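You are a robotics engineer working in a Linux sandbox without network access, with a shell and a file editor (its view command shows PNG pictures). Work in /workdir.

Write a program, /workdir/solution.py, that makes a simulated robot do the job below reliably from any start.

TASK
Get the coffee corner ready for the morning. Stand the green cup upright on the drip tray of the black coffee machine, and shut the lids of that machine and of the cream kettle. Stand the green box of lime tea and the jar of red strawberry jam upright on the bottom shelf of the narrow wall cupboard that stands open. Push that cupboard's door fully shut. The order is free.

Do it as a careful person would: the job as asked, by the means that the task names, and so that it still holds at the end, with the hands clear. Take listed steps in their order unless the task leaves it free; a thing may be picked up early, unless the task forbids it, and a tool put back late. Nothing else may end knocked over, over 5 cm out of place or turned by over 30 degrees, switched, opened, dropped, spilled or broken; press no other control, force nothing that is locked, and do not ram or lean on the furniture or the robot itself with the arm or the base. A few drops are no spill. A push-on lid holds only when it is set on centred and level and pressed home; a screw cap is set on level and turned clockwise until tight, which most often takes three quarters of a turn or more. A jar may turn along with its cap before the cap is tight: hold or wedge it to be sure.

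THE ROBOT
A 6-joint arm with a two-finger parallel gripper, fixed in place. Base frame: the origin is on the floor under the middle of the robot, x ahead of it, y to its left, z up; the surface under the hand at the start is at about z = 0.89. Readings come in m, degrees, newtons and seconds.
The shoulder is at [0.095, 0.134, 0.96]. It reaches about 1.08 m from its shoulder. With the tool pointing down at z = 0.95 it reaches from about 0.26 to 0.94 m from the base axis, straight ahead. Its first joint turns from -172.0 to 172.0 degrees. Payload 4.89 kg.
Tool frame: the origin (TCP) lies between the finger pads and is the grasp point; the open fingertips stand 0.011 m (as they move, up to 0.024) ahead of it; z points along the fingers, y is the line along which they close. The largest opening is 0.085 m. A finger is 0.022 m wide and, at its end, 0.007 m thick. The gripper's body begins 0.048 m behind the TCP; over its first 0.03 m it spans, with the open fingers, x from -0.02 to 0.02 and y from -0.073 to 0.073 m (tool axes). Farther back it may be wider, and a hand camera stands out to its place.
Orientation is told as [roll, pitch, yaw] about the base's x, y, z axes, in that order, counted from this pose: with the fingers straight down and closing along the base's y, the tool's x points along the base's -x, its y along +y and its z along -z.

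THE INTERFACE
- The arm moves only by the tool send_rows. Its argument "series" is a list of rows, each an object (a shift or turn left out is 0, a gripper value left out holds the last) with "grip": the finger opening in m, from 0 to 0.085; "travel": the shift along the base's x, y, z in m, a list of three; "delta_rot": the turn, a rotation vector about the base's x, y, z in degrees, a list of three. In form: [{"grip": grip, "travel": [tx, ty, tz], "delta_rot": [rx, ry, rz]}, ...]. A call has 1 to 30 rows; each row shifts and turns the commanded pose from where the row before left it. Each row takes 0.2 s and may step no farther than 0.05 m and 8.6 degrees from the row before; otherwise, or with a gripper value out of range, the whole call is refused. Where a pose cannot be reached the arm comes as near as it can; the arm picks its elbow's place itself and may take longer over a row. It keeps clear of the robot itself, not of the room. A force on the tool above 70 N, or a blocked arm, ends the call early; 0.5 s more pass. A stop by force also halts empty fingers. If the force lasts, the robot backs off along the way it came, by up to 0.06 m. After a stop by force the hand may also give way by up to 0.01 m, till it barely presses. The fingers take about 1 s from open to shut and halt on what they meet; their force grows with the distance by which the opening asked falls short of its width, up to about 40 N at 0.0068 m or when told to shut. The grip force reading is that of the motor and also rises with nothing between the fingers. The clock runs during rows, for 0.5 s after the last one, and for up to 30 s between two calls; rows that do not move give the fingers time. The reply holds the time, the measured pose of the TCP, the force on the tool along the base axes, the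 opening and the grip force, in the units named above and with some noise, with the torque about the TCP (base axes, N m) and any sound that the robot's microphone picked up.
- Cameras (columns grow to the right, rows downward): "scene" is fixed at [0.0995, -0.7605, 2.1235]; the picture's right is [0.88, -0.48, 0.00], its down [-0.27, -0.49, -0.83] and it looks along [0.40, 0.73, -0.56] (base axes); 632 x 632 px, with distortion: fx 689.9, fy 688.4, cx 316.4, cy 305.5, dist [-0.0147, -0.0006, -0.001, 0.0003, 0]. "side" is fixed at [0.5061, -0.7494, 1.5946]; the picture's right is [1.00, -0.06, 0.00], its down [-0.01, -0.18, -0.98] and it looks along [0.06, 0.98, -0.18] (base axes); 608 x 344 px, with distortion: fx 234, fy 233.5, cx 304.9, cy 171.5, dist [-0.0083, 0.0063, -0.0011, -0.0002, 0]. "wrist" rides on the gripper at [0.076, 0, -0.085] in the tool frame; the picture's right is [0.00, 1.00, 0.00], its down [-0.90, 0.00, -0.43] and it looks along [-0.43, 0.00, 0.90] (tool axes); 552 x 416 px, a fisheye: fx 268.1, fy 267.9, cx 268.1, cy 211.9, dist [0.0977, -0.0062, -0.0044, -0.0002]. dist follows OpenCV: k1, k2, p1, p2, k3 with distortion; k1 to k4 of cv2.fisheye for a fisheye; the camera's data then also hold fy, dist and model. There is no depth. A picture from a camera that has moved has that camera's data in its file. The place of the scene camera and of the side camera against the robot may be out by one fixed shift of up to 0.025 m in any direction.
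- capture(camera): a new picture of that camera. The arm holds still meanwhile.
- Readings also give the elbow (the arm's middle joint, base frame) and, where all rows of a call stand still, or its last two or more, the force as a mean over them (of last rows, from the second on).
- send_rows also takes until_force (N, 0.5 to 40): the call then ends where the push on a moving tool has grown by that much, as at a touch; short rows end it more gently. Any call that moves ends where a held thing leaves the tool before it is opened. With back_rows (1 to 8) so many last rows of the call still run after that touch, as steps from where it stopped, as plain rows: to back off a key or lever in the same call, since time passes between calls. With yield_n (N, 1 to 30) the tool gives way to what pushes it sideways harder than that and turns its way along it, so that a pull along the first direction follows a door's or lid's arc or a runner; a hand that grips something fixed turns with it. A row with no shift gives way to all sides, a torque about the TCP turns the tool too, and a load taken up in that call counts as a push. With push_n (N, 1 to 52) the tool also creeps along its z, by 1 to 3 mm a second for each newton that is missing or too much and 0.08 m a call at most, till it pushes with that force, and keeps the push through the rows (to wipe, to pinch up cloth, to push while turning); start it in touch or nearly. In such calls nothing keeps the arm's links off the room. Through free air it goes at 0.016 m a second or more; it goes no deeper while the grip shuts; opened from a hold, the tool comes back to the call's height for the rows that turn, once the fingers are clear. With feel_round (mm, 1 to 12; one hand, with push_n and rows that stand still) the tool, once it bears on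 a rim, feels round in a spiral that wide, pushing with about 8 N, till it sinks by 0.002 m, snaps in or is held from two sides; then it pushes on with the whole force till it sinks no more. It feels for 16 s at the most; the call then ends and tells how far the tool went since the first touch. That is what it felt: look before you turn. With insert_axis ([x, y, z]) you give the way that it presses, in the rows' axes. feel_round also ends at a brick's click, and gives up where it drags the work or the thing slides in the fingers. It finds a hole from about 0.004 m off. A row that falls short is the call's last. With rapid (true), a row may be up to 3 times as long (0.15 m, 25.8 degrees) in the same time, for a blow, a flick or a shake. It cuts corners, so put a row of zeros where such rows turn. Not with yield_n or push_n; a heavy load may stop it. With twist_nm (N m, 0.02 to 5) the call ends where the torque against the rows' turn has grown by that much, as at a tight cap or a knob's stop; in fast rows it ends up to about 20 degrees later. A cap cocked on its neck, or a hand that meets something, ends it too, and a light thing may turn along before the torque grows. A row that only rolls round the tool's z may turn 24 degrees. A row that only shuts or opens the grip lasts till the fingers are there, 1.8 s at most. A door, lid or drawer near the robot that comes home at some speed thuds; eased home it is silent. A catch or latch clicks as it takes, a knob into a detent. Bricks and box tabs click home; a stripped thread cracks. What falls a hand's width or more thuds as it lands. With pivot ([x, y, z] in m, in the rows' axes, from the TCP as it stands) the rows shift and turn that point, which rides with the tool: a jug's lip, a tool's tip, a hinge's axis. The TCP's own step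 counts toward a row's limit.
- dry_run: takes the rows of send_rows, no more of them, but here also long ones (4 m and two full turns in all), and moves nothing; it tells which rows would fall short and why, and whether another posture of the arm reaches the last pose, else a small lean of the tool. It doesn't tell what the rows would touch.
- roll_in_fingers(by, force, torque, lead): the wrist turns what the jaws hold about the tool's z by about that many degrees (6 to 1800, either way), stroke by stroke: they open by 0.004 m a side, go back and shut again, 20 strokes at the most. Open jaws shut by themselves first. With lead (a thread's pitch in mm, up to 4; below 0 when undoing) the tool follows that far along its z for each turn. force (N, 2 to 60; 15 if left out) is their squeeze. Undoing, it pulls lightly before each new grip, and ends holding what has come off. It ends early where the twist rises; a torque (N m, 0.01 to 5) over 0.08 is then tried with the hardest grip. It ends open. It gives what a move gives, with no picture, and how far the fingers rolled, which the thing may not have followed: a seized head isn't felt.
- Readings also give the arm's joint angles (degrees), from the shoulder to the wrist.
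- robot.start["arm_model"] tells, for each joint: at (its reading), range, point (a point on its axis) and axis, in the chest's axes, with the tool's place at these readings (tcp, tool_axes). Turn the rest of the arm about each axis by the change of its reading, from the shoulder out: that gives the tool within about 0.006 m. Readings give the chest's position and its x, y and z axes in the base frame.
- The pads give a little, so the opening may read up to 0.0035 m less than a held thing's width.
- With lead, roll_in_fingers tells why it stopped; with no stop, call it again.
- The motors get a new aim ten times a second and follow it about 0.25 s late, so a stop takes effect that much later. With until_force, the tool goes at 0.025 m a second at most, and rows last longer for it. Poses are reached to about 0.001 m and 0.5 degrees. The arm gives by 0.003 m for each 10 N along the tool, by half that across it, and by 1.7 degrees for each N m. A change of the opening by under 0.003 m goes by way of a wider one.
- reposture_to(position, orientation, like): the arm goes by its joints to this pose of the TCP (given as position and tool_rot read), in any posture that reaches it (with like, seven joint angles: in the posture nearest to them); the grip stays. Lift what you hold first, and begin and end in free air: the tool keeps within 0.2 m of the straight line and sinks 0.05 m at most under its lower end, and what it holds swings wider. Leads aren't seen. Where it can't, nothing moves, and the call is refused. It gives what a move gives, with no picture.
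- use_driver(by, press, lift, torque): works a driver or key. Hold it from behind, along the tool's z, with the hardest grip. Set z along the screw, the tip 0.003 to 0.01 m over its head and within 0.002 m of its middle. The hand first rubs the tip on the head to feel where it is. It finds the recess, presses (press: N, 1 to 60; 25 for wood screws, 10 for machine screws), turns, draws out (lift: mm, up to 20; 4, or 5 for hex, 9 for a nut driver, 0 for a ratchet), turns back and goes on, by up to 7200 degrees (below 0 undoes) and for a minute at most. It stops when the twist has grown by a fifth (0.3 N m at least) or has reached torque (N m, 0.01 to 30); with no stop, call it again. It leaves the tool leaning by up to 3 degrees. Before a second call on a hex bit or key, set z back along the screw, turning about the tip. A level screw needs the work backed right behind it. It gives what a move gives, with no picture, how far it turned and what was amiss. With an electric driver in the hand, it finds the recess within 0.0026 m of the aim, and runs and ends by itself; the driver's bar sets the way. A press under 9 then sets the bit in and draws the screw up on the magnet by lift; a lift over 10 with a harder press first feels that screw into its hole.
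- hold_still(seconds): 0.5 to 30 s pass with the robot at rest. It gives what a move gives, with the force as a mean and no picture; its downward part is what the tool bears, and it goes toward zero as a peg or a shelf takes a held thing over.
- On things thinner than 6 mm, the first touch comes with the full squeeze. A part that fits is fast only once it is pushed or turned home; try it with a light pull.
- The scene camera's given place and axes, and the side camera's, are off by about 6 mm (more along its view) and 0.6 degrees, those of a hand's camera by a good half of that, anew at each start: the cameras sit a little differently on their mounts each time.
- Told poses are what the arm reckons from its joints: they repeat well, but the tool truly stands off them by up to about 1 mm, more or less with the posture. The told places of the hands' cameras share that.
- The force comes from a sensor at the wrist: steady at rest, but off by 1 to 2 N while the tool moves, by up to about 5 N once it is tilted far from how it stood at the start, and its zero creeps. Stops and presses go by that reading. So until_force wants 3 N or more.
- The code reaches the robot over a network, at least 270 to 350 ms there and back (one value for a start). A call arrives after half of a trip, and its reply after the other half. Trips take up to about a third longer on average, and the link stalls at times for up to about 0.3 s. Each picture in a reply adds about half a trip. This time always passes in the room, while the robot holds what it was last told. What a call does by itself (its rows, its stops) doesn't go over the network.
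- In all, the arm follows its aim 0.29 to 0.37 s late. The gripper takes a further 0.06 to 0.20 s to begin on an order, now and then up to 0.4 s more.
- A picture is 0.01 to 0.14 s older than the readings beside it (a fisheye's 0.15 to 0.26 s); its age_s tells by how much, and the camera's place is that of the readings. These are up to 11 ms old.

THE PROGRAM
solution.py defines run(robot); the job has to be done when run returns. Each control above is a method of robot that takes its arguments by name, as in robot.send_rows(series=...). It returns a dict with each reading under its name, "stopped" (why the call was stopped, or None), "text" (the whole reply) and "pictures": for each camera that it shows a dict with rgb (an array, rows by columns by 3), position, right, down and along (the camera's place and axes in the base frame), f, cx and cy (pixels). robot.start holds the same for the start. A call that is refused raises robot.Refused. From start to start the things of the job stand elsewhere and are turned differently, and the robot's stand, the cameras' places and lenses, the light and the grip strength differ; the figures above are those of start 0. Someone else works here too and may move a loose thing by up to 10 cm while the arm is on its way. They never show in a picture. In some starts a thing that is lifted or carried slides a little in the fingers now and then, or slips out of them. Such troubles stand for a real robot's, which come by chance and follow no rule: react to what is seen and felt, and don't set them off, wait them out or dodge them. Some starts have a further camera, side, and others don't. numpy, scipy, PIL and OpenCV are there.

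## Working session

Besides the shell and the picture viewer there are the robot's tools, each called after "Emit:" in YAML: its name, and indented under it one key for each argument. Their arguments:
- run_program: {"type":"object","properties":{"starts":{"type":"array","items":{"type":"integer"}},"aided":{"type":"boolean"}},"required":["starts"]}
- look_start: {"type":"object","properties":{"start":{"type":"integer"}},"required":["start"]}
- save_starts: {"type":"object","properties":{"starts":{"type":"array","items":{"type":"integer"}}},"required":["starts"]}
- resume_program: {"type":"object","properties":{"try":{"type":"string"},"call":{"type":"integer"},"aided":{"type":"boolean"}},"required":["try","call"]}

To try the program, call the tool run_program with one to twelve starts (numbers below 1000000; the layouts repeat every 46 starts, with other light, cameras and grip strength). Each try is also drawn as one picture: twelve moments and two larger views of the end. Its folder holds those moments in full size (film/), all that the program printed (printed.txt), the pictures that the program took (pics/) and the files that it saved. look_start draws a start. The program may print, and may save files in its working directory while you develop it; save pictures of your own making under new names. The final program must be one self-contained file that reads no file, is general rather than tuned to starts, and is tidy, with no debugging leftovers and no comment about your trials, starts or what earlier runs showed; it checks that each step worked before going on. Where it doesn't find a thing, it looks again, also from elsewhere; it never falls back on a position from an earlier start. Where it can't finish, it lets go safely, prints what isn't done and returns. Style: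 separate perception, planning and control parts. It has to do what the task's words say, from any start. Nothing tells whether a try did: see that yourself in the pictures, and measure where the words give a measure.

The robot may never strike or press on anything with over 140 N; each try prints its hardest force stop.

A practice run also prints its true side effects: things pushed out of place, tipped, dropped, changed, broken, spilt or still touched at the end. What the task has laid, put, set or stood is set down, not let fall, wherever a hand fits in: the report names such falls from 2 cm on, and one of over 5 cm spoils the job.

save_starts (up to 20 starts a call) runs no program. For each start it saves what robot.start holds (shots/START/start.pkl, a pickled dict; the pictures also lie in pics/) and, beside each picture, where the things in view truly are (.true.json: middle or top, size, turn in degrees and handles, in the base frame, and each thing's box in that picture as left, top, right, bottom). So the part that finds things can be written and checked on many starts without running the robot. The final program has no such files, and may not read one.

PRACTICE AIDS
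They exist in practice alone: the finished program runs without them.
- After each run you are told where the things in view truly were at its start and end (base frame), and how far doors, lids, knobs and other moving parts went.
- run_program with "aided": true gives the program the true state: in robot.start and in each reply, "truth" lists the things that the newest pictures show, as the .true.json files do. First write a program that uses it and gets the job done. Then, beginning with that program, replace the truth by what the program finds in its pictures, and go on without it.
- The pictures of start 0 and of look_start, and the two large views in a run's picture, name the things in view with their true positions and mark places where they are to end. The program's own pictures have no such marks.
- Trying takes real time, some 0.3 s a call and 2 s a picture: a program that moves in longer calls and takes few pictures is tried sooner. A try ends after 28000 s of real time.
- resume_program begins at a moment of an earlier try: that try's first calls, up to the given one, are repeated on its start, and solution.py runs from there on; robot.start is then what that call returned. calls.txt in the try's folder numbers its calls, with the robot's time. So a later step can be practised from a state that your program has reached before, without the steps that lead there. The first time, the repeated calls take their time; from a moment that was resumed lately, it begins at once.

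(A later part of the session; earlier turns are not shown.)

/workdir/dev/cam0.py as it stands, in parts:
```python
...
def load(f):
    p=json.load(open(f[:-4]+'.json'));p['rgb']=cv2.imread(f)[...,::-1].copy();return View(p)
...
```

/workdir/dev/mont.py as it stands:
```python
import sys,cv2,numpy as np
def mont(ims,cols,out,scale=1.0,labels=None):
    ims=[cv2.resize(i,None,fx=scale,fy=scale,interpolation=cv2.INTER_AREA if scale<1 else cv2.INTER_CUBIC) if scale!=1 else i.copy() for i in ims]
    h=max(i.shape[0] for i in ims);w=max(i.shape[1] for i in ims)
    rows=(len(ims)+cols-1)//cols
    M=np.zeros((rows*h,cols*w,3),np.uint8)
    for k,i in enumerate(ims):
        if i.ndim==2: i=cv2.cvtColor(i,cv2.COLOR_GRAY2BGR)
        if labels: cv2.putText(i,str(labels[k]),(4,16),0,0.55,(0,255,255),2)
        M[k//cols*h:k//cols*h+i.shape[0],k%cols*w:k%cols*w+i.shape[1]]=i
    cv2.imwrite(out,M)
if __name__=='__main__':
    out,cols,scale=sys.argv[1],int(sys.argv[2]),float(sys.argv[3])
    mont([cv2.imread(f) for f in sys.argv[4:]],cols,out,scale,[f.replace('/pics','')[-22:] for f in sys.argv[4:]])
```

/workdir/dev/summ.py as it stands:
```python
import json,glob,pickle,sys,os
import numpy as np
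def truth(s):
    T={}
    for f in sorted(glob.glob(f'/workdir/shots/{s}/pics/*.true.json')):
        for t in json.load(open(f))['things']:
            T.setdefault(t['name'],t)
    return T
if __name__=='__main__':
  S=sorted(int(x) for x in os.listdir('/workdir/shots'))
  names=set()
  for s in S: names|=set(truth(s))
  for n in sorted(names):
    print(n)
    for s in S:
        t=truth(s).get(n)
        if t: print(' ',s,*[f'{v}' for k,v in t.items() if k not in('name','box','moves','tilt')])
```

```bash
cd /workdir; cat src/d_plan.py src/e_control.py
```

```text
# ======================================================================================
# Planning
# ======================================================================================

OPEN = 0.085
HAND_CAMERA = np.array([0.076, 0, -0.085])
SHOULDER = np.array([0.06, 0.0, 0.96])
UPPER_ARM, FOREARM, WRIST_OFFSET, WRIST_LINK, HAND_LENGTH = 0.425, 0.392, 0.134, 0.1, 0.242
JOINT_RANGE = np.array([(-165, 165), (-60, 100), (6, 163), (15, 271), (12, 147), (-172, 172)])
ROOM_PER_DEGREE = np.array([2, 2, 2, 4, 8, 3]) / 1000    # a joint's distance from its limit, as a clearance
STAND = [block((-0.14, 0.17), (-0.23, 0.13), (0, 0.8)), post(0.06, 0, 0.075, (0, 1.03)),
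         post(-0.08, -0.2, 0.06, (0, 1.6)), post(-0.05, -0.21, 0.11, (1.5, 1.66))]
LEAST_ROOM, FAIR_ROOM, AMPLE_ROOM = 0.004, 0.011, 0.022
POSE_SCALE = np.array([1, 1, 1, 0.004, 0.004])      # metres that a unit of each pose part counts


def solve_arm(poses):
    """Joint angles for the poses (elbow up), the slack that the joints have left, and
    spheres round the upper arm, the forearm and the wrist as (centres, radius)."""
    axes = tool_axes(poses)
    fingers = axes[..., 2]
    centre = poses[:, :3] - HAND_LENGTH * fingers - SHOULDER
    spread = norm(centre[:, :2])
    q1 = np.arctan2(centre[:, 1], centre[:, 0]) - np.arcsin(np.minimum(WRIST_OFFSET / spread, 1))
    out = np.c_[np.cos(q1), np.sin(q1), 0 * q1]
    side = np.cross(Z, out)
    q5 = np.arccos(np.clip(dot(fingers, side), -1, 1))
    dip = np.arctan2(-dot(fingers, out), -fingers[:, 2])
    link = out * np.cos(dip)[:, None] - Z * np.sin(dip)[:, None]
    wrist = centre - WRIST_LINK * link - WRIST_OFFSET * side
    q3 = np.arccos(np.clip((dot(wrist, wrist) - UPPER_ARM ** 2 - FOREARM ** 2) / (2 * UPPER_ARM * FOREARM), -1, 1))
    q2 = np.arctan2(dot(wrist, out), wrist[:, 2]) - np.arctan2(FOREARM * np.sin(q3), UPPER_ARM + FOREARM * np.cos(q3))
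    q6 = np.arctan2(dot(axes[..., 0], np.cross(link, fingers)), -dot(axes[..., 0], link))
    joints = np.degrees(np.c_[q1, q2, q3, q2 + q3 - dip, q5, q6])
    middle = JOINT_RANGE.mean(1)
    joints = wrap(joints - middle) + middle
    slack = (ROOM_PER_DEGREE * np.minimum(joints - JOINT_RANGE[:, 0], JOINT_RANGE[:, 1] - joints)).min(1)
    slack = np.minimum(slack, spread - WRIST_OFFSET - 0.03)

    def row(a, b, count):
        return SHOULDER + np.linspace(a, b, count, axis=1)

    elbow = UPPER_ARM * (out * np.sin(q2)[:, None] + Z * np.cos(q2)[:, None])
    knee = wrist + WRIST_OFFSET * side
    upper = np.hstack([row(0.45 * elbow + 0.138 * side, elbow + 0.138 * side, 4), row(elbow, elbow + 0.07 * side, 2)])
    fore = row(elbow + 0.007 * side, wrist + 0.007 * side, 9)
    joint = np.hstack([row(wrist - 0.01 * side, knee, 4), row(knee - 0.018 * link, knee + 0.05 * link, 2)])
    return joints, slack, [(upper, 0.066), (fore, 0.048), (joint, 0.044)]


def finger_advance(opening):
    """How far the fingertips move ahead as the jaws close to this opening."""
    return 0.013 * (1 - (min(opening, OPEN) / OPEN) ** 2.3)


def hand_spheres(opening):
    """Rows of (x, y, z, radius) in the tool frame that cover the hand; the first eight are the fingers."""
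    y, z = opening / 2, finger_advance(opening)
    paired = [(0, y + 0.004, z + 0.002, 0.011), (0, y + 0.005, z - 0.01, 0.011), (0, y + 0.006, z - 0.023, 0.012),
              (0, y + 0.018, z - 0.042, 0.016), (0, y / 2 + 0.037, -0.064, 0.016), (0, y / 4 + 0.045, -0.086, 0.016),
              (0, 0.026, -0.076, 0.021), (-0.04, 0.008, -0.089, 0.017), (-0.04, 0.008, -0.11, 0.017)]
    single = [(0, 0, -0.068, 0.023), (0.081, 0, -0.098, 0.02), (0.052, 0, -0.113, 0.012)]
    single += [(0, 0, depth, 0.041) for depth in np.linspace(-0.115, -0.26, 6)]
    return np.array([(x, s * y, z, r) for x, y, z, r in paired for s in (-1, 1)] + single)


def between(a, b, step=0.012):
    return np.linspace(a, b, int(norm((b - a) * POSE_SCALE) / step) + 2)


def along(corners, step=0.012):
    return np.vstack([between(a, b, step) for a, b in zip(corners, corners[1:])])


def unwound(pose):
    """The same pose, with the heading counted so that the last joint need not cross its gap."""
    first_joint = solve_arm(pose[None])[0][0, 0]
    return np.r_[pose[:3], first_joint + wrap(pose[3] - first_joint), pose[4]]


class Space:
    """The room as the arm meets it with a certain opening and load (points in the tool frame)."""

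    def __init__(self, solids, opening=OPEN, load=np.zeros((0, 3))):
        self.solids = solids + STAND
        self.hand = np.vstack([hand_spheres(opening), np.c_[load, np.zeros(len(load))]])

    def hand_points(self, poses):
        return poses[:, None, :3] + self.hand[:, :3] @ tool_axes(poses).transpose(0, 2, 1)

    def room(self, poses):
        """For each pose the least clearance, or the joints' slack where that is less."""
        shape, poses = np.shape(poses)[:-1], np.reshape(poses, (-1, 5))
        _, room, links = solve_arm(poses)
        hand = self.hand_points(poses)
        outer = self.hand[:, 2] > -0.13
        for centres, radius in links[:2]:
            gaps = norm(hand[:, outer, None] - centres[:, None]) - self.hand[outer, 3, None] - radius
            room = np.minimum(room, gaps.min((1, 2)))
        points = np.hstack([hand] + [centres for centres, _ in links])
        radii = np.concatenate([self.hand[:, 3]] + [np.full(c.shape[1], r) for c, r in links])
        for solid in self.solids:
            live = room > -0.03
            room[live] = np.minimum(room[live], (solid.distance(points[live]) - radii).min(1))
        return room.reshape(shape)

    def route(self, start, goal):
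        """Corner poses of a free way; near its ends it need be no roomier than they are."""
        ends = np.array([unwound(start), unwound(goal)])
        end_room = self.room(ends) - 0.003

        def free_part(a, b):
            poses = between(a, b)
            jumps = np.abs(np.diff(solve_arm(poses)[0], axis=0)).max(1) > 15
            wanted = (end_room + 0.12 * norm((poses[1:, None] - ends) * POSE_SCALE)).min(1)
            blocked = jumps | (self.room(poses[1:]) < np.minimum(wanted, margin))
            return poses[:np.argmax(np.r_[blocked, True]) + 1], not blocked.any()

        for margin in (AMPLE_ROOM, FAIR_ROOM) if end_room[1] > -0.002 else ():
            way = grow_trees(ends, free_part)
            if way:
                return straighten(way, lambda a, b: free_part(a, b)[1])
        raise Failed("no free way for the arm")


def grow_trees(ends, free_part):
    """Grows a tree of free straight moves from each end until the two meet."""
    if free_part(*ends)[1]:
        return list(ends)
    random = np.random.default_rng(0)
    trees = [[[ends[0]]], [[ends[1]]]]
    for attempt in range(250):
        play = np.array([0.2, 0.2, 0.2, 50, 40]) * min(1, 0.4 + attempt / 50)
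        aim = random.uniform(ends.min(0) - play, ends.max(0) + play)
        for tree in trees[::(-1) ** attempt]:
            way = min(tree, key=lambda way: norm((way[-1] - aim) * POSE_SCALE))
            part, arrived = free_part(way[-1], aim)
            aim = part[-1 if arrived else 2 * (len(part) - 1) // 3]
            tree.append(way if np.array_equal(aim, way[-1]) else way + [aim])
        if arrived:
            return trees[0][-1] + trees[1][-1][-2::-1]
    return None


def straighten(way, free):
    """Drops the corners that aren't needed and draws the others toward the straight line."""
    for share in (1, 1, 0.5, 1, 0.5, 0.25, 0.25, 1):
        for i in range(len(way) - 2, 0, -1):
            line = between(way[i - 1], way[i + 1])
            foot = line[np.argmin(norm((line - way[i]) * POSE_SCALE))]
            corner = way[i] + share * (foot - way[i])
            if free(way[i - 1], corner) and free(corner, way[i + 1]):
                way[i:i + 1] = [] if share == 1 else [corner]
    return way


# ---- Picking and placing -------------------------------------------------------------

STAND_OFF, LIFT, HOVER = 0.075, 0.03, 0.013
SIDE_PITCHES = {BOX: (18, 21, 24, 27, 30), JAR: (21, 23, 25, 27, 30), CUP: (30, 35, 40, 45)}
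STEEP_PITCHES = (90, 70, 55)


@dataclass
class Spot:
    """A place for a thing's foot, and how far before it the thing is lined up on the level."""
    point: np.ndarray
    headings: np.ndarray
    run_in: float
    bonus: float = 0.0


@dataclass
class Transfer:
    kind: Kind
    grasp: np.ndarray
    spot: Spot
    heading: float
    room: float


def grasp_width(kind, hold):
    """The width between the jaws of a thing whose frame in the tool frame is `hold`."""
    return 2 * kind.body.rounding if kind.round else 2 * kind.body.half[np.argmax(np.abs(hold.axes[1]))]


def standing_grasp(kind, frame, heading, pitch):
    """Jaws on the flanks, as deep as the palm allows."""
    cos, sin = np.cos(np.radians(pitch)), np.sin(np.radians(pitch))
    if kind.round:
        short, height = 0.004 * cos, kind.height - (0.029 if kind is JAR else 0.022)
    else:
        short, height = 0.018 * cos, kind.height - 0.024 - 0.016 * cos ** 2
    return shifted(np.r_[frame.origin, heading, pitch], up=height, away=short + 0.004 * sin * cos)


def standing_grasps(kind, frame, pitches):
    headings = np.arange(0, 360, 10) if kind.round else frame.yaw + np.array([0, 180])
    return [standing_grasp(kind, frame, heading, pitch) for heading, pitch in grid(headings, pitches)]


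def lying_grasps(kind, frame):
    """Grasps from which a quarter turn about the jaws' line stands the thing up."""
    top = frame.axes[:, 2]
    heading = np.degrees(np.arctan2(top[1], top[0]))
    point = frame((0, 0, kind.height - 0.03))
    point[2] += 0.003 if kind.round else 0.012
    return [np.r_[point, heading, pitch] for pitch in (125, 135, 145)]


def set_down_pose(hold, point, heading):
    """The pose that stands the held thing upright on a point."""
    up = hold.axes[:, 2]
    return pose_with(hold.origin, point, heading, np.degrees(np.arctan2(-up[2], -up[0])))


def way_in(final, spot):
    """Line-up pose and hovering pose before a set-down."""
    return [shifted(final, up=HOVER + (0.006 if spot.run_in else 0.025), away=spot.run_in), shifted(final, up=HOVER)]


def way_out(final, spot):
    if spot.run_in:
        return [final, shifted(final, up=0.012, away=0.05), shifted(final, up=0.02, away=spot.run_in)]
    return [final, shifted(final, back=STAND_OFF / 2), shifted(final, back=STAND_OFF)]


def grasp_rooms(scene, kind, grasps):
    space = Space(scene.solids(without=kind) + placed(kind.handle, scene.things[kind]))
    ways = [[shifted(grasp, back=back) for back in np.linspace(0, STAND_OFF, 4)] + [shifted(grasp, up=LIFT)]
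            for grasp in grasps]
    return space.room(np.array(ways)).min(1)


def best_set_down(scene, kind, hold, spots):
    """The spot and heading that leave the most room."""
    solids = scene.solids(without=kind)
    options = [(spot, heading, set_down_pose(hold, spot.point, heading)) for spot in spots for heading in spot.headings]
    loaded = Space(solids, grasp_width(kind, hold), hold(kind.hull[kind.hull[:, 2] > 0]))
    rooms = np.minimum(
        loaded.room(np.array([np.linspace(*way_in(final, spot), 4) for spot, _, final in options])).min(1),
        Space(solids).room(np.array([way_out(final, spot) for spot, _, final in options])).min(1))
    best = np.argmax(np.minimum(rooms, AMPLE_ROOM) + 0.01 * rooms + [spot.bonus for spot, _, _ in options])
    return options[best][0], options[best][1], rooms[best]


def grasp_merits(grasps, rooms):
    """Room counts up to a point; beyond it, grasps that point away from the robot are better."""
    grasps = np.array(grasps)
    bearing = np.degrees(np.arctan2(grasps[:, 1], grasps[:, 0]))
    return np.minimum(rooms, AMPLE_ROOM) - 3e-5 * np.abs(wrap(grasps[:, 3] - bearing))


def best_transfer(scene, kind, grasps, spots):
    """The grasp and set-down whose tighter end has the most room, or None."""
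    best, best_merit, set_downs = None, -np.inf, {}
    rooms = grasp_rooms(scene, kind, grasps)
    merits = grasp_merits(grasps, rooms)
    for i in [i for i in np.argsort(-merits) if rooms[i] >= LEAST_ROOM][:30]:
        hold = tool_frame(grasps[i]).inverse() @ scene.things[kind]
        key = i if kind.handle else grasps[i][4]
        if key not in set_downs:
            set_downs[key] = best_set_down(scene, kind, hold, spots)
        spot, heading, room = set_downs[key]
        merit = min(room, rooms[i], AMPLE_ROOM) + 0.3 * (merits[i] + min(room, AMPLE_ROOM))
        if room >= LEAST_ROOM and merit > best_merit:
            best, best_merit = Transfer(kind, grasps[i], spot, heading, min(room, rooms[i])), merit
    return best


def is_home(scene, kind):
    """Whether the thing stands upright where the job wants it."""
    frame = scene.things.get(kind)
    if frame is None or frame.tilt > 8:
        return False
    if kind is CUP:
        return norm(scene.brewer.local(frame.origin) - (0, 0, TRAY_Z)) < 0.018
    x, y, z = scene.kitchen.local(frame(kind.hull)).T
    return abs(z.min() - SHELF_Z) < 0.01 and y.min() > 0.03 and -0.39 < x.min() and x.max() < 0


def home_spots(scene, kind):
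    if kind is CUP:
        return [Spot(scene.brewer((0, 0, TRAY_Z)), scene.brewer.yaw + np.arange(10, 140, 10), 0.11)]
    first = not any(is_home(scene, other) for other in (BOX, JAR) if other is not kind)
    xs = (-0.175, -0.16, -0.145) if first else (-0.295, -0.285, -0.27, -0.25, -0.2, -0.15, -0.11)
    depth = 0.055 + kind.body.half[0]
    headings = scene.kitchen.yaw + np.arange(55, 105, 7)
    return [Spot(scene.kitchen((x, depth, SHELF_Z)), headings, 0.145, 0.2 * (x - xs[0]) * first) for x in xs]


def plan_home(scene, kind):
    frame = scene.things[kind]
    if frame.tilt > 20:
        return None
    return best_transfer(scene, kind, standing_grasps(kind, frame, SIDE_PITCHES[kind]), home_spots(scene, kind))


def plan_restand(scene, kind):
    """A move to another place and turn on the counter, from where the thing can be taken home."""
    frame = scene.things[kind]
    grasps = lying_grasps(kind, frame) if frame.tilt > 20 else standing_grasps(kind, frame, STEEP_PITCHES)
    rooms = grasp_rooms(scene, kind, grasps)
    order = [i for i in np.argsort(-grasp_merits(grasps, rooms)) if rooms[i] >= LEAST_ROOM][:8]
    if not order:
        return None
    turns = {BOX: np.arange(0, 180, 15), CUP: np.arange(0, 360, 30), JAR: [0]}[kind]
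    others = scene.solids(without=kind)[1:]
    targets = [scene.kitchen @ Frame.level(x, y, COUNTER_Z, yaw)
               for x, y, yaw in grid(np.arange(-0.52, -0.05, 0.05), (-0.19, -0.14, -0.09), turns)]
    targets = [t for t in targets if min(solid.distance(t(kind.hull)).min() for solid in others) > 0.025]
    targets.sort(key=lambda t: norm(t.origin - frame.origin) + 0.0005 * abs(wrap(t.yaw - frame.yaw)))
    best = None
    for target in targets:
        options = []
        for i in order:
            hold = tool_frame(grasps[i]).inverse() @ frame
            twist = (tool_frame(set_down_pose(hold, target.origin, 0)) @ hold).yaw
            alike = {BOX: [0, 180], CUP: [0], JAR: np.arange(0, 360, 30)}[kind]
            spot = Spot(target.origin, target.yaw - twist + np.array(alike), 0)
            _, heading, room = best_set_down(scene, kind, hold, [spot])
            options.append(Transfer(kind, grasps[i], spot, heading, min(room, rooms[i])))
            if room >= AMPLE_ROOM:
                break
        move = max(options, key=lambda option: option.room)
        onward = move.room > (best.room if best else LEAST_ROOM) and plan_home(scene.with_thing(kind, target), kind)
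        if onward and (best is None or onward.room > best.room):
            best = replace(move, room=min(move.room, onward.room))
            if best.room >= min(FAIR_ROOM + 0.002, rooms[order[0]]):
                break
    return best


def plan_next_move(scene, kinds):
    """The next transfer for these things: straight home where there is fair room for that."""
    direct = [plan for plan in (plan_home(scene, kind) for kind in kinds) if plan]
    fair = [plan for plan in direct if plan.room >= FAIR_ROOM]
    if fair:
        return fair[0]
    best = max(direct, key=lambda plan: plan.room, default=None)
    for kind in kinds:
        plan = plan_restand(scene, kind)
        if plan and (best is None or plan.room > best.room + 0.003):
            return plan
    return best


# ---- Looking -------------------------------------------------------------------------

CLEAR_SIGHT = np.array([-0.14, 0, 0.99])        # the hand camera's line of sight past the fingers


def plan_looks(space, target, heading, pitch, distance):
    """Poses with room from which the hand camera sees the target, the nearest to the wish first."""
    changes = grid(range(-70, 71, 10), range(-30, 31, 10), (-0.08, -0.04, 0, 0.04, 0.08))
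    changes = changes[np.argsort(norm(changes * (1, 1.3, 300)))]
    poses = np.array([pose_with(HAND_CAMERA + d * CLEAR_SIGHT, target, h, p)
                      for h, p, d in changes + (heading, pitch, distance)])
    return poses[space.room(poses) >= AMPLE_ROOM]


# ---- Shutting flaps ------------------------------------------------------------------

@dataclass
class Stroke:
    """How the fingers push a flap: their opening, how far they reach in to it, and for each of two
    angles the fingertips' spot in its frame and the headings and pitches to try."""
    opening: float
    reach_in: float
    angles: tuple
    spots: tuple
    headings: tuple
    pitches: tuple


STROKES = {
    BREWER_LID: [Stroke(0.0, 0.015, (75, 0), ((0.15, 0.03, 0), (0.125, 0.03, 0)),
                        ((70, 80, 90),) * 2, ((18, 22, 26), (45, 55)))],
    KETTLE_LID: [Stroke(0.05, 0.04, (75, 0), ((0.07, 0.01, 0),) * 2, ((82, 90), (90,)), ((35, 45), (50, 60)))],
    # The fingertips first swing the door round from below its lower edge, then push on its face.
    DOOR: [Stroke(0.0, 0.06, (90, 20), ((0.28, 0, 0.012), (0.22, 0, 0.012)),
                  (range(10, 61, 10), range(50, 101, 10)), ((-65, -60, -55), (-60, -55, -50))),
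           Stroke(0.0, 0.05, (31, 0), ((0.24, 0, 0.03),) * 2, ((80, 90, 100), (60, 70, 80, 90)), ((-35, -25),) * 2)],
}
START_GAP, PRESS_GAP = 0.018, 0.008


def plan_stroke(scene, flap):
    """The next stroke, and its poses from a stand-off round the flap's arc to just short of its end."""
    angle = scene.angles[flap]
    stroke = next((stroke for stroke in STROKES[flap] if angle > stroke.angles[1] + 11), STROKES[flap][-1])
    options = grid(stroke.headings[0], stroke.pitches[0], stroke.headings[1], stroke.pitches[1])
    options[:, ::2] += getattr(scene, flap.owner).yaw
    space = Space(scene.solids(without=flap), stroke.opening)
    tip = (0.011 + finger_advance(stroke.opening)) * Z

    def bearing_on(angle, gap):
        """Poses whose fingers stand off the flap by the gap, and the room that they leave."""
        share = np.interp(angle, stroke.angles[::-1], (0, 1))
        frame = scene.flap_frame(flap, angle)
        spot = frame(np.array([share, 1 - share]) @ stroke.spots)
        poses = np.array([pose_with(tip, spot, *(share * o[:2] + (1 - share) * o[2:])) for o in options])
        for _ in range(8):
            gaps = np.min([s.distance(space.hand_points(poses)) for s in placed(flap.solids, frame)], 0) - space.hand[:, 3]
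            poses[:, :3] += np.outer(gap - gaps[:, :8].min(1), frame.axes[:, 1])
        only_fingers_bear = Space(placed(flap.solids, frame), stroke.opening).room(poses) > min(gap, FAIR_ROOM) - 0.003
        return poses, np.where(only_fingers_bear, space.room(poses), 0)

    arc = np.linspace(angle, stroke.angles[1], 2 + int(abs(angle - stroke.angles[1]) / 6))
    steps = [bearing_on(angle, START_GAP)] + [bearing_on(a, 0) for a in arc[1:-1]] + [bearing_on(arc[-1], PRESS_GAP)]
    stand_offs = np.array([shifted(pose, back=stroke.reach_in) for pose in steps[0][0]])
    steps.insert(0, (stand_offs, space.room(stand_offs)))
    ways, rooms = np.stack([poses for poses, _ in steps], 1), np.min([room for _, room in steps], 0)
    travel = np.array([np.abs(np.diff(solve_arm(way)[0], axis=0)).sum() for way in ways])
    best = np.argmax(np.minimum(rooms, AMPLE_ROOM + 0.008) - 1e-5 * travel)
    if rooms[best] < LEAST_ROOM:
        raise Failed(f"no room to push the {flap.name}")
    return stroke, ways[best]
# ======================================================================================
# Control
# ======================================================================================

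FREE_STEP, LOADED_STEP, GENTLE_STEP, FEELING_STEP = 0.04, 0.026, 0.012, 0.004   # travel per row
ROWS_PER_RUN, SETTLE_ROWS = 23, 2
TOOL_AT_ZERO = np.diag([-1.0, 1.0, -1.0])


class Arm:
    """Turns ways of poses into rows and keeps the latest readings."""

    def __init__(self, robot):
        self.robot, self.reading = robot, robot.start

    @property
    def frame(self):
        rotation = Rotation.from_euler("xyz", self.reading["tool_rot"], degrees=True)
        return Frame(self.reading["position"], rotation.as_matrix() @ TOOL_AT_ZERO)

    @property
    def pose(self):
        x, y, z = self.frame.axes.T
        return np.r_[self.frame.origin, np.degrees([np.arctan2(-y[0], y[1]), np.arctan2(-z[2], -x[2])])]

    @property
    def opening(self):
        return self.reading["opening"]

    def _send(self, rows, **options):
        self.reading = self.robot.send_rows(series=rows, **options)
        return self.reading["stopped"]

    def grip(self, opening):
        return self._send([{"grip": float(np.clip(opening, 0, OPEN))}] * 2)

    def force(self):
        """The mean force on the tool at rest."""
        self.reading = self.robot.hold_still(seconds=0.5)
        return np.array(self.reading["wrist_force"])

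    def glide(self, poses, step, until_force=None):
        """Moves through the poses with a soft start and end. Returns why it stopped early, or None."""
        corners = np.vstack([self.pose, poses])
        corners[0] = unwound(corners[0])
        corners[1:, 3] += unwound(corners[1])[3] - corners[1, 3]
        way = along(corners, 0.003)
        steps = np.abs(np.diff(way, axis=0))
        turn_step = min(7.0, 300 * step)
        rows = np.max([norm(steps[:, :3]) / step, norm(steps[:, 3:]) / turn_step,
                       np.abs(wrap(np.diff(solve_arm(way)[0], axis=0))).max(1) / (1.4 * turn_step)], 0)
        clock = np.r_[0, np.cumsum(rows)]
        marks = np.linspace(0, clock[-1], int(clock[-1] / ROWS_PER_RUN) + 2)
        for begin, end in zip(marks, marks[1:]):
            speeds = np.convolve(np.ones(int(end - begin) + 1), np.ones(4 if step > GENTLE_STEP else 2))
            ticks = begin + (end - begin) * np.cumsum(speeds) / speeds.sum()
            targets = np.array([np.interp(ticks, clock, column) for column in way.T]).T
            stopped = self._run([tool_frame(pose) for pose in targets], until_force)
            if stopped:
                return stopped
        return None

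    def _run(self, frames, until_force):
        rows, last = [], self.frame
        for frame in frames + frames[-1:] * SETTLE_ROWS:
            rotation = Rotation.from_matrix(frame.axes @ last.axes.T).as_rotvec(degrees=True)
            rows.append({"travel": (frame.origin - last.origin).tolist(), "delta_rot": rotation.tolist()})
            last = frame
        stopped = self._send(rows, **({"until_force": until_force} if until_force else {}))
        return stopped or ("fell short" if norm(self.frame.origin - last.origin) > 0.012 else None)

    def travel(self, corners, step):
        """Moves from corner to corner of a route, halting at each."""
        for corner in corners[1:]:
            stopped = self.glide([corner], step)
            if stopped:
                return stopped
        return None
```

```bash
cd /workdir; cat dev/spy.py dev/aided2.py dev/common.py dev/t_over.py
```

```text
import pickle,sys,time
SPYNAMES=('coffee cup','jam jar','lime tea box')
class Spy:
    def __init__(s,r):
        s.r=r;s.start=r.start;s.Refused=r.Refused;s.n=0;s.last=r.start;s.f=open('log.pkl','wb');s.t=open('calls.log','w');s.tag='start';s.keep(r.start);s.seen={}
    def keep(s,r):
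        for cam,p in r['pictures'].items():
            p=dict(p);p['rgb']=cv2.imencode('.png',p['rgb'])[1]
            pickle.dump(dict(n=s.n,tag=s.tag,cam=cam,pic=p,truth=r.get('truth'),reading={k:v for k,v in s.last.items() if k not in('pictures','truth')}),s.f);s.f.flush()
    def say(s,*a): print(*a,file=s.t,flush=True)
    def __getattr__(s,name):
        def call(**kw):
            r=getattr(s.r,name)(**kw);s.n+=1
            f=sys._getframe(1);names=[]
            while f and f.f_code.co_name!='run': names.append(f.f_code.co_name);f=f.f_back
            where='>'.join(names[::-1])
            if name!='capture':
                s.last=r
                extra=[l for l in r['text'].split('\n') if l.split(':')[0] not in ('clock','position','tool_rot','wrist_force','moment','opening','grip_force','joint angles','elbow','chest position','chest axes','mean force',"joints allow a turn about the tool's z of") and not l.startswith('stopped')]
                s.say(f"  #{s.n} {r['clock']} {where} {len(kw.get('series',[]))}r uf={kw.get('until_force')} p={r['position']} F={r['wrist_force']} o={r['opening']} g={r['grip_force']} {(r['stopped'] or '').split(';')[0]} {extra or ''}")
            else:
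                if 'truth' not in r: s.tag=where
                s.keep(r);s.say(f"  #{s.n} capture {kw['camera']} {s.tag}")
            for t in r.get('truth') or []:
                if t['name'] in SPYNAMES:
                    a=Arm(s);a.reading=s.last;c=np.array(t['centre']);rel=a.frame.local(c)
                    if t['name'] in s.seen and norm(c-s.seen[t['name']][0])>0.002 and norm(rel-s.seen[t['name']][1])>0.002:
                        s.say('     TRUTH',t['name'],c,'moved',c-s.seen[t['name']][0],'in hand',rel.round(4),'was',s.seen[t['name']][1].round(4),'tilt',t['tilt'],'foot',t['foot_top_z'][0])
                    s.seen[t['name']]=c,rel
            return r
        return call

NAMES={CUP:'coffee cup',JAR:'jam jar',BOX:'lime tea box',BREWER_LID:'coffee brewer lid',KETTLE_LID:'kettle lid',DOOR:'narrow wall cupboard door'}
SURVEY=[((-0.3,-0.13,0.89),80,80,0.37),((-0.2,0.08,1.08),85,35,0.40),((-0.25,0.08,1.12),35,30,0.38),((-0.14,-0.05,1.5),65,-25,0.40)]
def run(robot):
    np.set_printoptions(precision=4,suppress=True,linewidth=200)
    robot=Spy(robot);arm=Arm(robot);say=robot.say
    things=lambda t:{x['name']:x for x in t}
    T=things(robot.start['truth'])
    yaw=T['coffee brewer cup tray']['yaw']+6 if 'coffee brewer cup tray' in T else T['narrow wall cupboard bottom shelf']['yaw']
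    K=Frame.level(*T['narrow wall cupboard door']['pivot'][:2],0,yaw)
    sc=Scene(K,K@Frame.level(-0.301,0.023,0,-6),K@Frame.level(-0.106,0.087,0,-10)@Frame((0,0.05,0)),{BREWER_LID:75,KETTLE_LID:75,DOOR:90})
    lying=set()
    def look(tag,cam='wrist'):
        robot.tag=tag
        r=robot.capture(camera=cam);T=things(r['truth'])
        for k in KINDS:
            if NAMES[k] in T:
                t=T[NAMES[k]];sc.things[k]=Frame.level(*t['centre'][:2],t['foot_top_z'][0],t['yaw'])@Frame((-0.0195*(k is CUP),0,0))
                if t['tilt']>30 or t['centre'][2]<0.8: lying.add(k)
        for f in FLAPS:
            if NAMES[f] in T: sc.angles[f]=T[NAMES[f]]['now']
    def go(p,step=FREE_STEP,space=None):
        return arm.travel((space or Space(sc.solids(),arm.opening)).route(arm.pose,p),step)
    def view(tag,target,h,p,d):
        for pose in plan_looks(Space(sc.solids(),arm.opening),K(target),K.yaw+h,p,d)[:4]:
            try: go(pose);break
            except Failed as e: say('look failed',e)
        say('view',tag,K.local(pose[:3]),wrap(pose[3]-K.yaw),pose[4]);look(tag)
    def lost(k):
        print('LOST',k.name);look('lost '+k.name);look('lost','scene');arm.grip(OPEN);arm.glide([shifted(arm.pose,back=0.06)],GENTLE_STEP);look('lost2 '+k.name)
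    for i,v in enumerate(SURVEY): view(f'survey{i}',*v)
    for n in range(9):
      try:
        kinds=[k for k in KINDS if not is_home(sc,k) and k not in lying]
        if not kinds:break
        if n: view('over',*SURVEY[0])
        p=plan_next_move(sc,kinds)
        if p is None: print('NO PLAN');break
        k=p.kind;say('PLAN',k.name,p.grasp,p.spot.point,p.heading,p.room)
        f0=sc.things[k]
        go(shifted(p.grasp,back=STAND_OFF));look('pre '+k.name)
        if norm(sc.things[k].origin-f0.origin)>0.003: print('MOVED',k.name);continue
        arm.glide([p.grasp],GENTLE_STEP,6);arm.grip(0.0575 if k is BOX else 0)
        look('gripped '+k.name);hold=arm.frame.inverse()@sc.things[k]
        if arm.glide([shifted(p.grasp,up=LIFT)],GENTLE_STEP): lost(k);continue
        look('lifted '+k.name)
        fin=set_down_pose(hold,p.spot.point,p.heading);a,b=way_in(fin,p.spot)
        if go(a,LOADED_STEP,Space(sc.solids(without=k),arm.opening,hold(k.hull))): lost(k);continue
        sc.things[k]=arm.frame@hold;look('held '+k.name);hold=arm.frame.inverse()@sc.things[k]
        if norm(hold.origin)>0.13: lost(k);continue
        fin=set_down_pose(hold,p.spot.point,p.heading);a,b=way_in(fin,p.spot)
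        arm.glide([a,b],GENTLE_STEP,8);look('hover '+k.name)
        arm.glide([shifted(fin,up=-0.008)],0.002,3.5);say('touch',arm.pose[:3]-fin[:3])
        sc.things[k]=arm.frame@hold
        arm.grip(OPEN);arm.glide(way_out(arm.pose,p.spot)[1:],GENTLE_STEP);look('placed '+k.name)
      except Failed as e: print('FAILED',e);arm.grip(OPEN);break
    for f in FLAPS+(DOOR,):
        say('FLAP',f.name,sc.angles[f]);st,w=plan_stroke(sc,f)
        arm.grip(st.opening);go(w[0]);look('flap0 '+f.name)
        arm.glide(w[1:2],GENTLE_STEP,8)
        if arm.glide(w[2:],GENTLE_STEP,12): print('ARC STOP',f.name)
        n=sc.flap_frame(f,st.angles[1]).axes[:,1]
        if st.angles[1]==0:
            arm.glide([w[-1]-np.r_[0.025*n,0,0]],0.002,10);say('press',(arm.pose[:3]-w[-1,:3])@n)
        sc.angles[f]=st.angles[1]
        arm.glide([w[-1]+np.r_[0.012*n,0,0]],GENTLE_STEP);arm.glide([shifted(arm.pose,back=0.05)],GENTLE_STEP);arm.grip(OPEN);look('after '+f.name)
        if f is DOOR: view('door',*SURVEY[3])
    view('end1',*SURVEY[1]);view('end2',*SURVEY[2]);look('end','scene')
import sys,os,json,glob,time,pickle
sys.path.insert(0,'/workdir/dev')
from summ import truth
from mont import mont
src=''.join(open(f).read() for f in sorted(glob.glob('/workdir/src/*.py')))
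open('/workdir/dev/_all.py','w').write(src)
from _all import *
import _all
np.set_printoptions(precision=3,suppress=True,linewidth=200)
NAMES={CUP:'coffee cup',JAR:'jam jar',BOX:'lime tea box'}
def true_scene(s):
    T=truth(s%46)
    a=T['coffee brewer cup tray']['yaw']+6
    K=Frame.level(*T['narrow wall cupboard door']['pivot'][:2],0,a)
    sc=Scene(K,K@Frame.level(-0.301,0.023,0,-6),K@Frame.level(-0.106,0.087,0,-10)@Frame((0,0.05,0)),{BREWER_LID:75,KETTLE_LID:75,DOOR:90})
    for k,n in NAMES.items():
        sc.things[k]=Frame.level(*T[n]['centre'][:2],COUNTER_Z,T[n]['yaw'])@Frame((-0.0195*(k is CUP),0,0))
    return sc

def read_log(run):
    out=[]
    with open(f'/workdir/runs/{run}/log.pkl','rb') as f:
        while True:
            try: e=pickle.load(f)
            except EOFError: return out
            e['pic']['rgb']=cv2.imdecode(e['pic']['rgb'],1);out.append(e)
def reading_frame(r):
    return Frame(r["position"], Rotation.from_euler("xyz", r["tool_rot"], degrees=True).as_matrix() @ np.diag([-1.,1,-1]))
MOUNTS=pickle.load(open('/workdir/dev/mounts.pkl','rb'))
def sift_corr(run):
    x=MOUNTS[run];return Frame(x[:3],Rotation.from_rotvec(x[3:6]).as_matrix())
def mkview(e,corr=Frame(),mask=True):
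    h=hand_spheres(e['reading']['opening']);f=reading_frame(e['reading'])
    v=View(e['pic'],np.c_[f(h[:,:3]),h[:,3]] if mask else (),corr if e['cam']=='wrist' else Frame());v.rgb=e['pic']['rgb'];return v
def truth_at(e,sc):
    sc=replace(sc,things=dict(sc.things),angles=dict(sc.angles))
    for t in e['truth'] or []:
        for k,n in NAMES.items():
            if t['name']==n: sc.things[k]=Frame.level(*t['centre'],t['yaw'])@Frame((-0.0195*(k is CUP),0,-k.height/2))
        for f,n in zip(FLAPS,('coffee brewer lid','kettle lid','narrow wall cupboard door')):
            if t['name']==n: sc.angles[f]=t['now']
    return sc
def overlay(v,items,scale=2,crop=None,gamma=0.65):
    im=(255*(v.rgb[...,::-1]/255.)**gamma).astype(np.uint8);im[v.mask==0]=im[v.mask==0]*0.8+(40,0,0)
    im=cv2.resize(im,None,fx=scale,fy=scale,interpolation=cv2.INTER_CUBIC);allp=[]
    for k,(o,f) in enumerate(items):
        for part in o.parts:
            p,d=part.trace(f.local(v.frame.origin),o.spacing)
            uv=(v.project(f(p))+.5)*scale-.5;allp.append(uv)
            for u in uv: cv2.circle(im,(int(u[0]*16),int(u[1]*16)),12,[(0,0,255),(0,255,0),(255,0,255),(0,255,255),(255,255,0)][k%5],-1,cv2.LINE_AA,4)
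    if crop:
        c=np.vstack(allp);c=(c.min(0)+c.max(0))/2
        im=cv2.warpAffine(im,np.float32([[1,0,round(crop[0]/2-c[0])],[0,1,round(crop[1]/2-c[1])]]),crop)
    return im[::-1,::-1].copy() if v.fisheye else im
from common import *
run='006_start4';sc0=true_scene(4);ims=[]
for e in read_log(run):
    if e['tag'][:6]=='survey':
        sc=truth_at(e,sc0);v=mkview(e,sift_corr(run))
        ims.append(overlay(v,[(KITCHEN_OUTLINE,sc.kitchen),(OUTLINES['brewer'],sc.brewer),(OUTLINES['kettle'],sc.kettle)]+[(OUTLINES[f],sc.flap_frame(f)) for f in FLAPS]+[(OUTLINES[k],f) for k,f in sc.things.items()],1.7))
mont(ims,2,'view/m.png')
```

```bash
cd /workdir; cat dev/mont.py dev/summ.py; ls runs; cat > dev/t_a.py <<'E'
from common import *
ims=[]
for s in (0,5,9,14,21,27):
    st=pickle.load(open(f'shots/{s}/start.pkl','rb'))
    for c in ('scene','wrist'):
        im=st['pictures'][c]['rgb'][...,::-1];print(s,c,im.shape,st['pictures'][c]['f'],st['pictures'][c].get('model'),st['pictures'][c].get('dist'),list(st['pictures']))
        k=480/max(im.shape);ims.append(cv2.resize(im,None,fx=k,fy=k,interpolation=cv2.INTER_AREA))
mont(ims,4,'view/m.png')
E
python3 dev/t_a.py
```

```text
import sys,cv2,numpy as np
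def mont(ims,cols,out,scale=1.0,labels=None):
    ims=[cv2.resize(i,None,fx=scale,fy=scale,interpolation=cv2.INTER_AREA if scale<1 else cv2.INTER_CUBIC) if scale!=1 else i.copy() for i in ims]
    h=max(i.shape[0] for i in ims);w=max(i.shape[1] for i in ims)
    rows=(len(ims)+cols-1)//cols
    M=np.zeros((rows*h,cols*w,3),np.uint8)
    for k,i in enumerate(ims):
        if i.ndim==2: i=cv2.cvtColor(i,cv2.COLOR_GRAY2BGR)
        if labels: cv2.putText(i,str(labels[k]),(4,16),0,0.55,(0,255,255),2)
        M[k//cols*h:k//cols*h+i.shape[0],k%cols*w:k%cols*w+i.shape[1]]=i
    cv2.imwrite(out,M)
if __name__=='__main__':
    out,cols,scale=sys.argv[1],int(sys.argv[2]),float(sys.argv[3])
    mont([cv2.imread(f) for f in sys.argv[4:]],cols,out,scale,[f.replace('/pics','')[-22:] for f in sys.argv[4:]])
import json,glob,pickle,sys,os
import numpy as np
def truth(s):
    T={}
    for f in sorted(glob.glob(f'/workdir/shots/{s}/pics/*.true.json')):
        for t in json.load(open(f))['things']:
            T.setdefault(t['name'],t)
    return T
if __name__=='__main__':
  S=sorted(int(x) for x in os.listdir('/workdir/shots'))
  names=set()
  for s in S: names|=set(truth(s))
  for n in sorted(names):
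    print(n)
    for s in S:
        t=truth(s).get(n)
        if t: print(' ',s,*[f'{v}' for k,v in t.items() if k not in('name','box','moves','tilt')])
003_start1
004_start1
004_start2
004_start3
005_start3
006_start10
006_start13
006_start15
006_start18
006_start19
006_start22
006_start23
006_start30
006_start4
006_start5
006_start7
006_start8
0 scene (632, 632, 3) 689.9 radial [-0.015 -0.001 -0.001  0.     0.   ] ['scene', 'wrist', 'side']
0 wrist (416, 552, 3) 268.1 fisheye [ 0.098 -0.006 -0.004 -0.   ] ['scene', 'wrist', 'side']
5 scene (632, 632, 3) 593.4 radial [-0.015 -0.001 -0.001  0.     0.   ] ['scene', 'wrist']
5 wrist (416, 552, 3) 268.1 fisheye [ 0.098 -0.006 -0.004 -0.   ] ['scene', 'wrist']
9 scene (632, 632, 3) 401.4 radial [-0.015 -0.001 -0.001  0.     0.   ] ['scene', 'wrist']
9 wrist (416, 552, 3) 268.1 fisheye [ 0.098 -0.006 -0.004 -0.   ] ['scene', 'wrist']
14 scene (632, 632, 3) 333.9 radial [-0.015 -0.001 -0.001  0.     0.   ] ['scene', 'wrist']
14 wrist (416, 552, 3) 268.1 fisheye [ 0.098 -0.006 -0.004 -0.   ] ['scene', 'wrist']
21 scene (632, 632, 3) 436.1 radial [-0.015 -0.001 -0.001  0.     0.   ] ['scene', 'wrist']
21 wrist (416, 552, 3) 268.1 fisheye [ 0.098 -0.006 -0.004 -0.   ] ['scene', 'wrist']
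27 scene (632, 632, 3) 269.2 radial [-0.015 -0.001 -0.001  0.     0.   ] ['scene', 'wrist']
27 wrist (416, 552, 3) 268.1 fisheye [ 0.098 -0.006 -0.004 -0.   ] ['scene', 'wrist']
```

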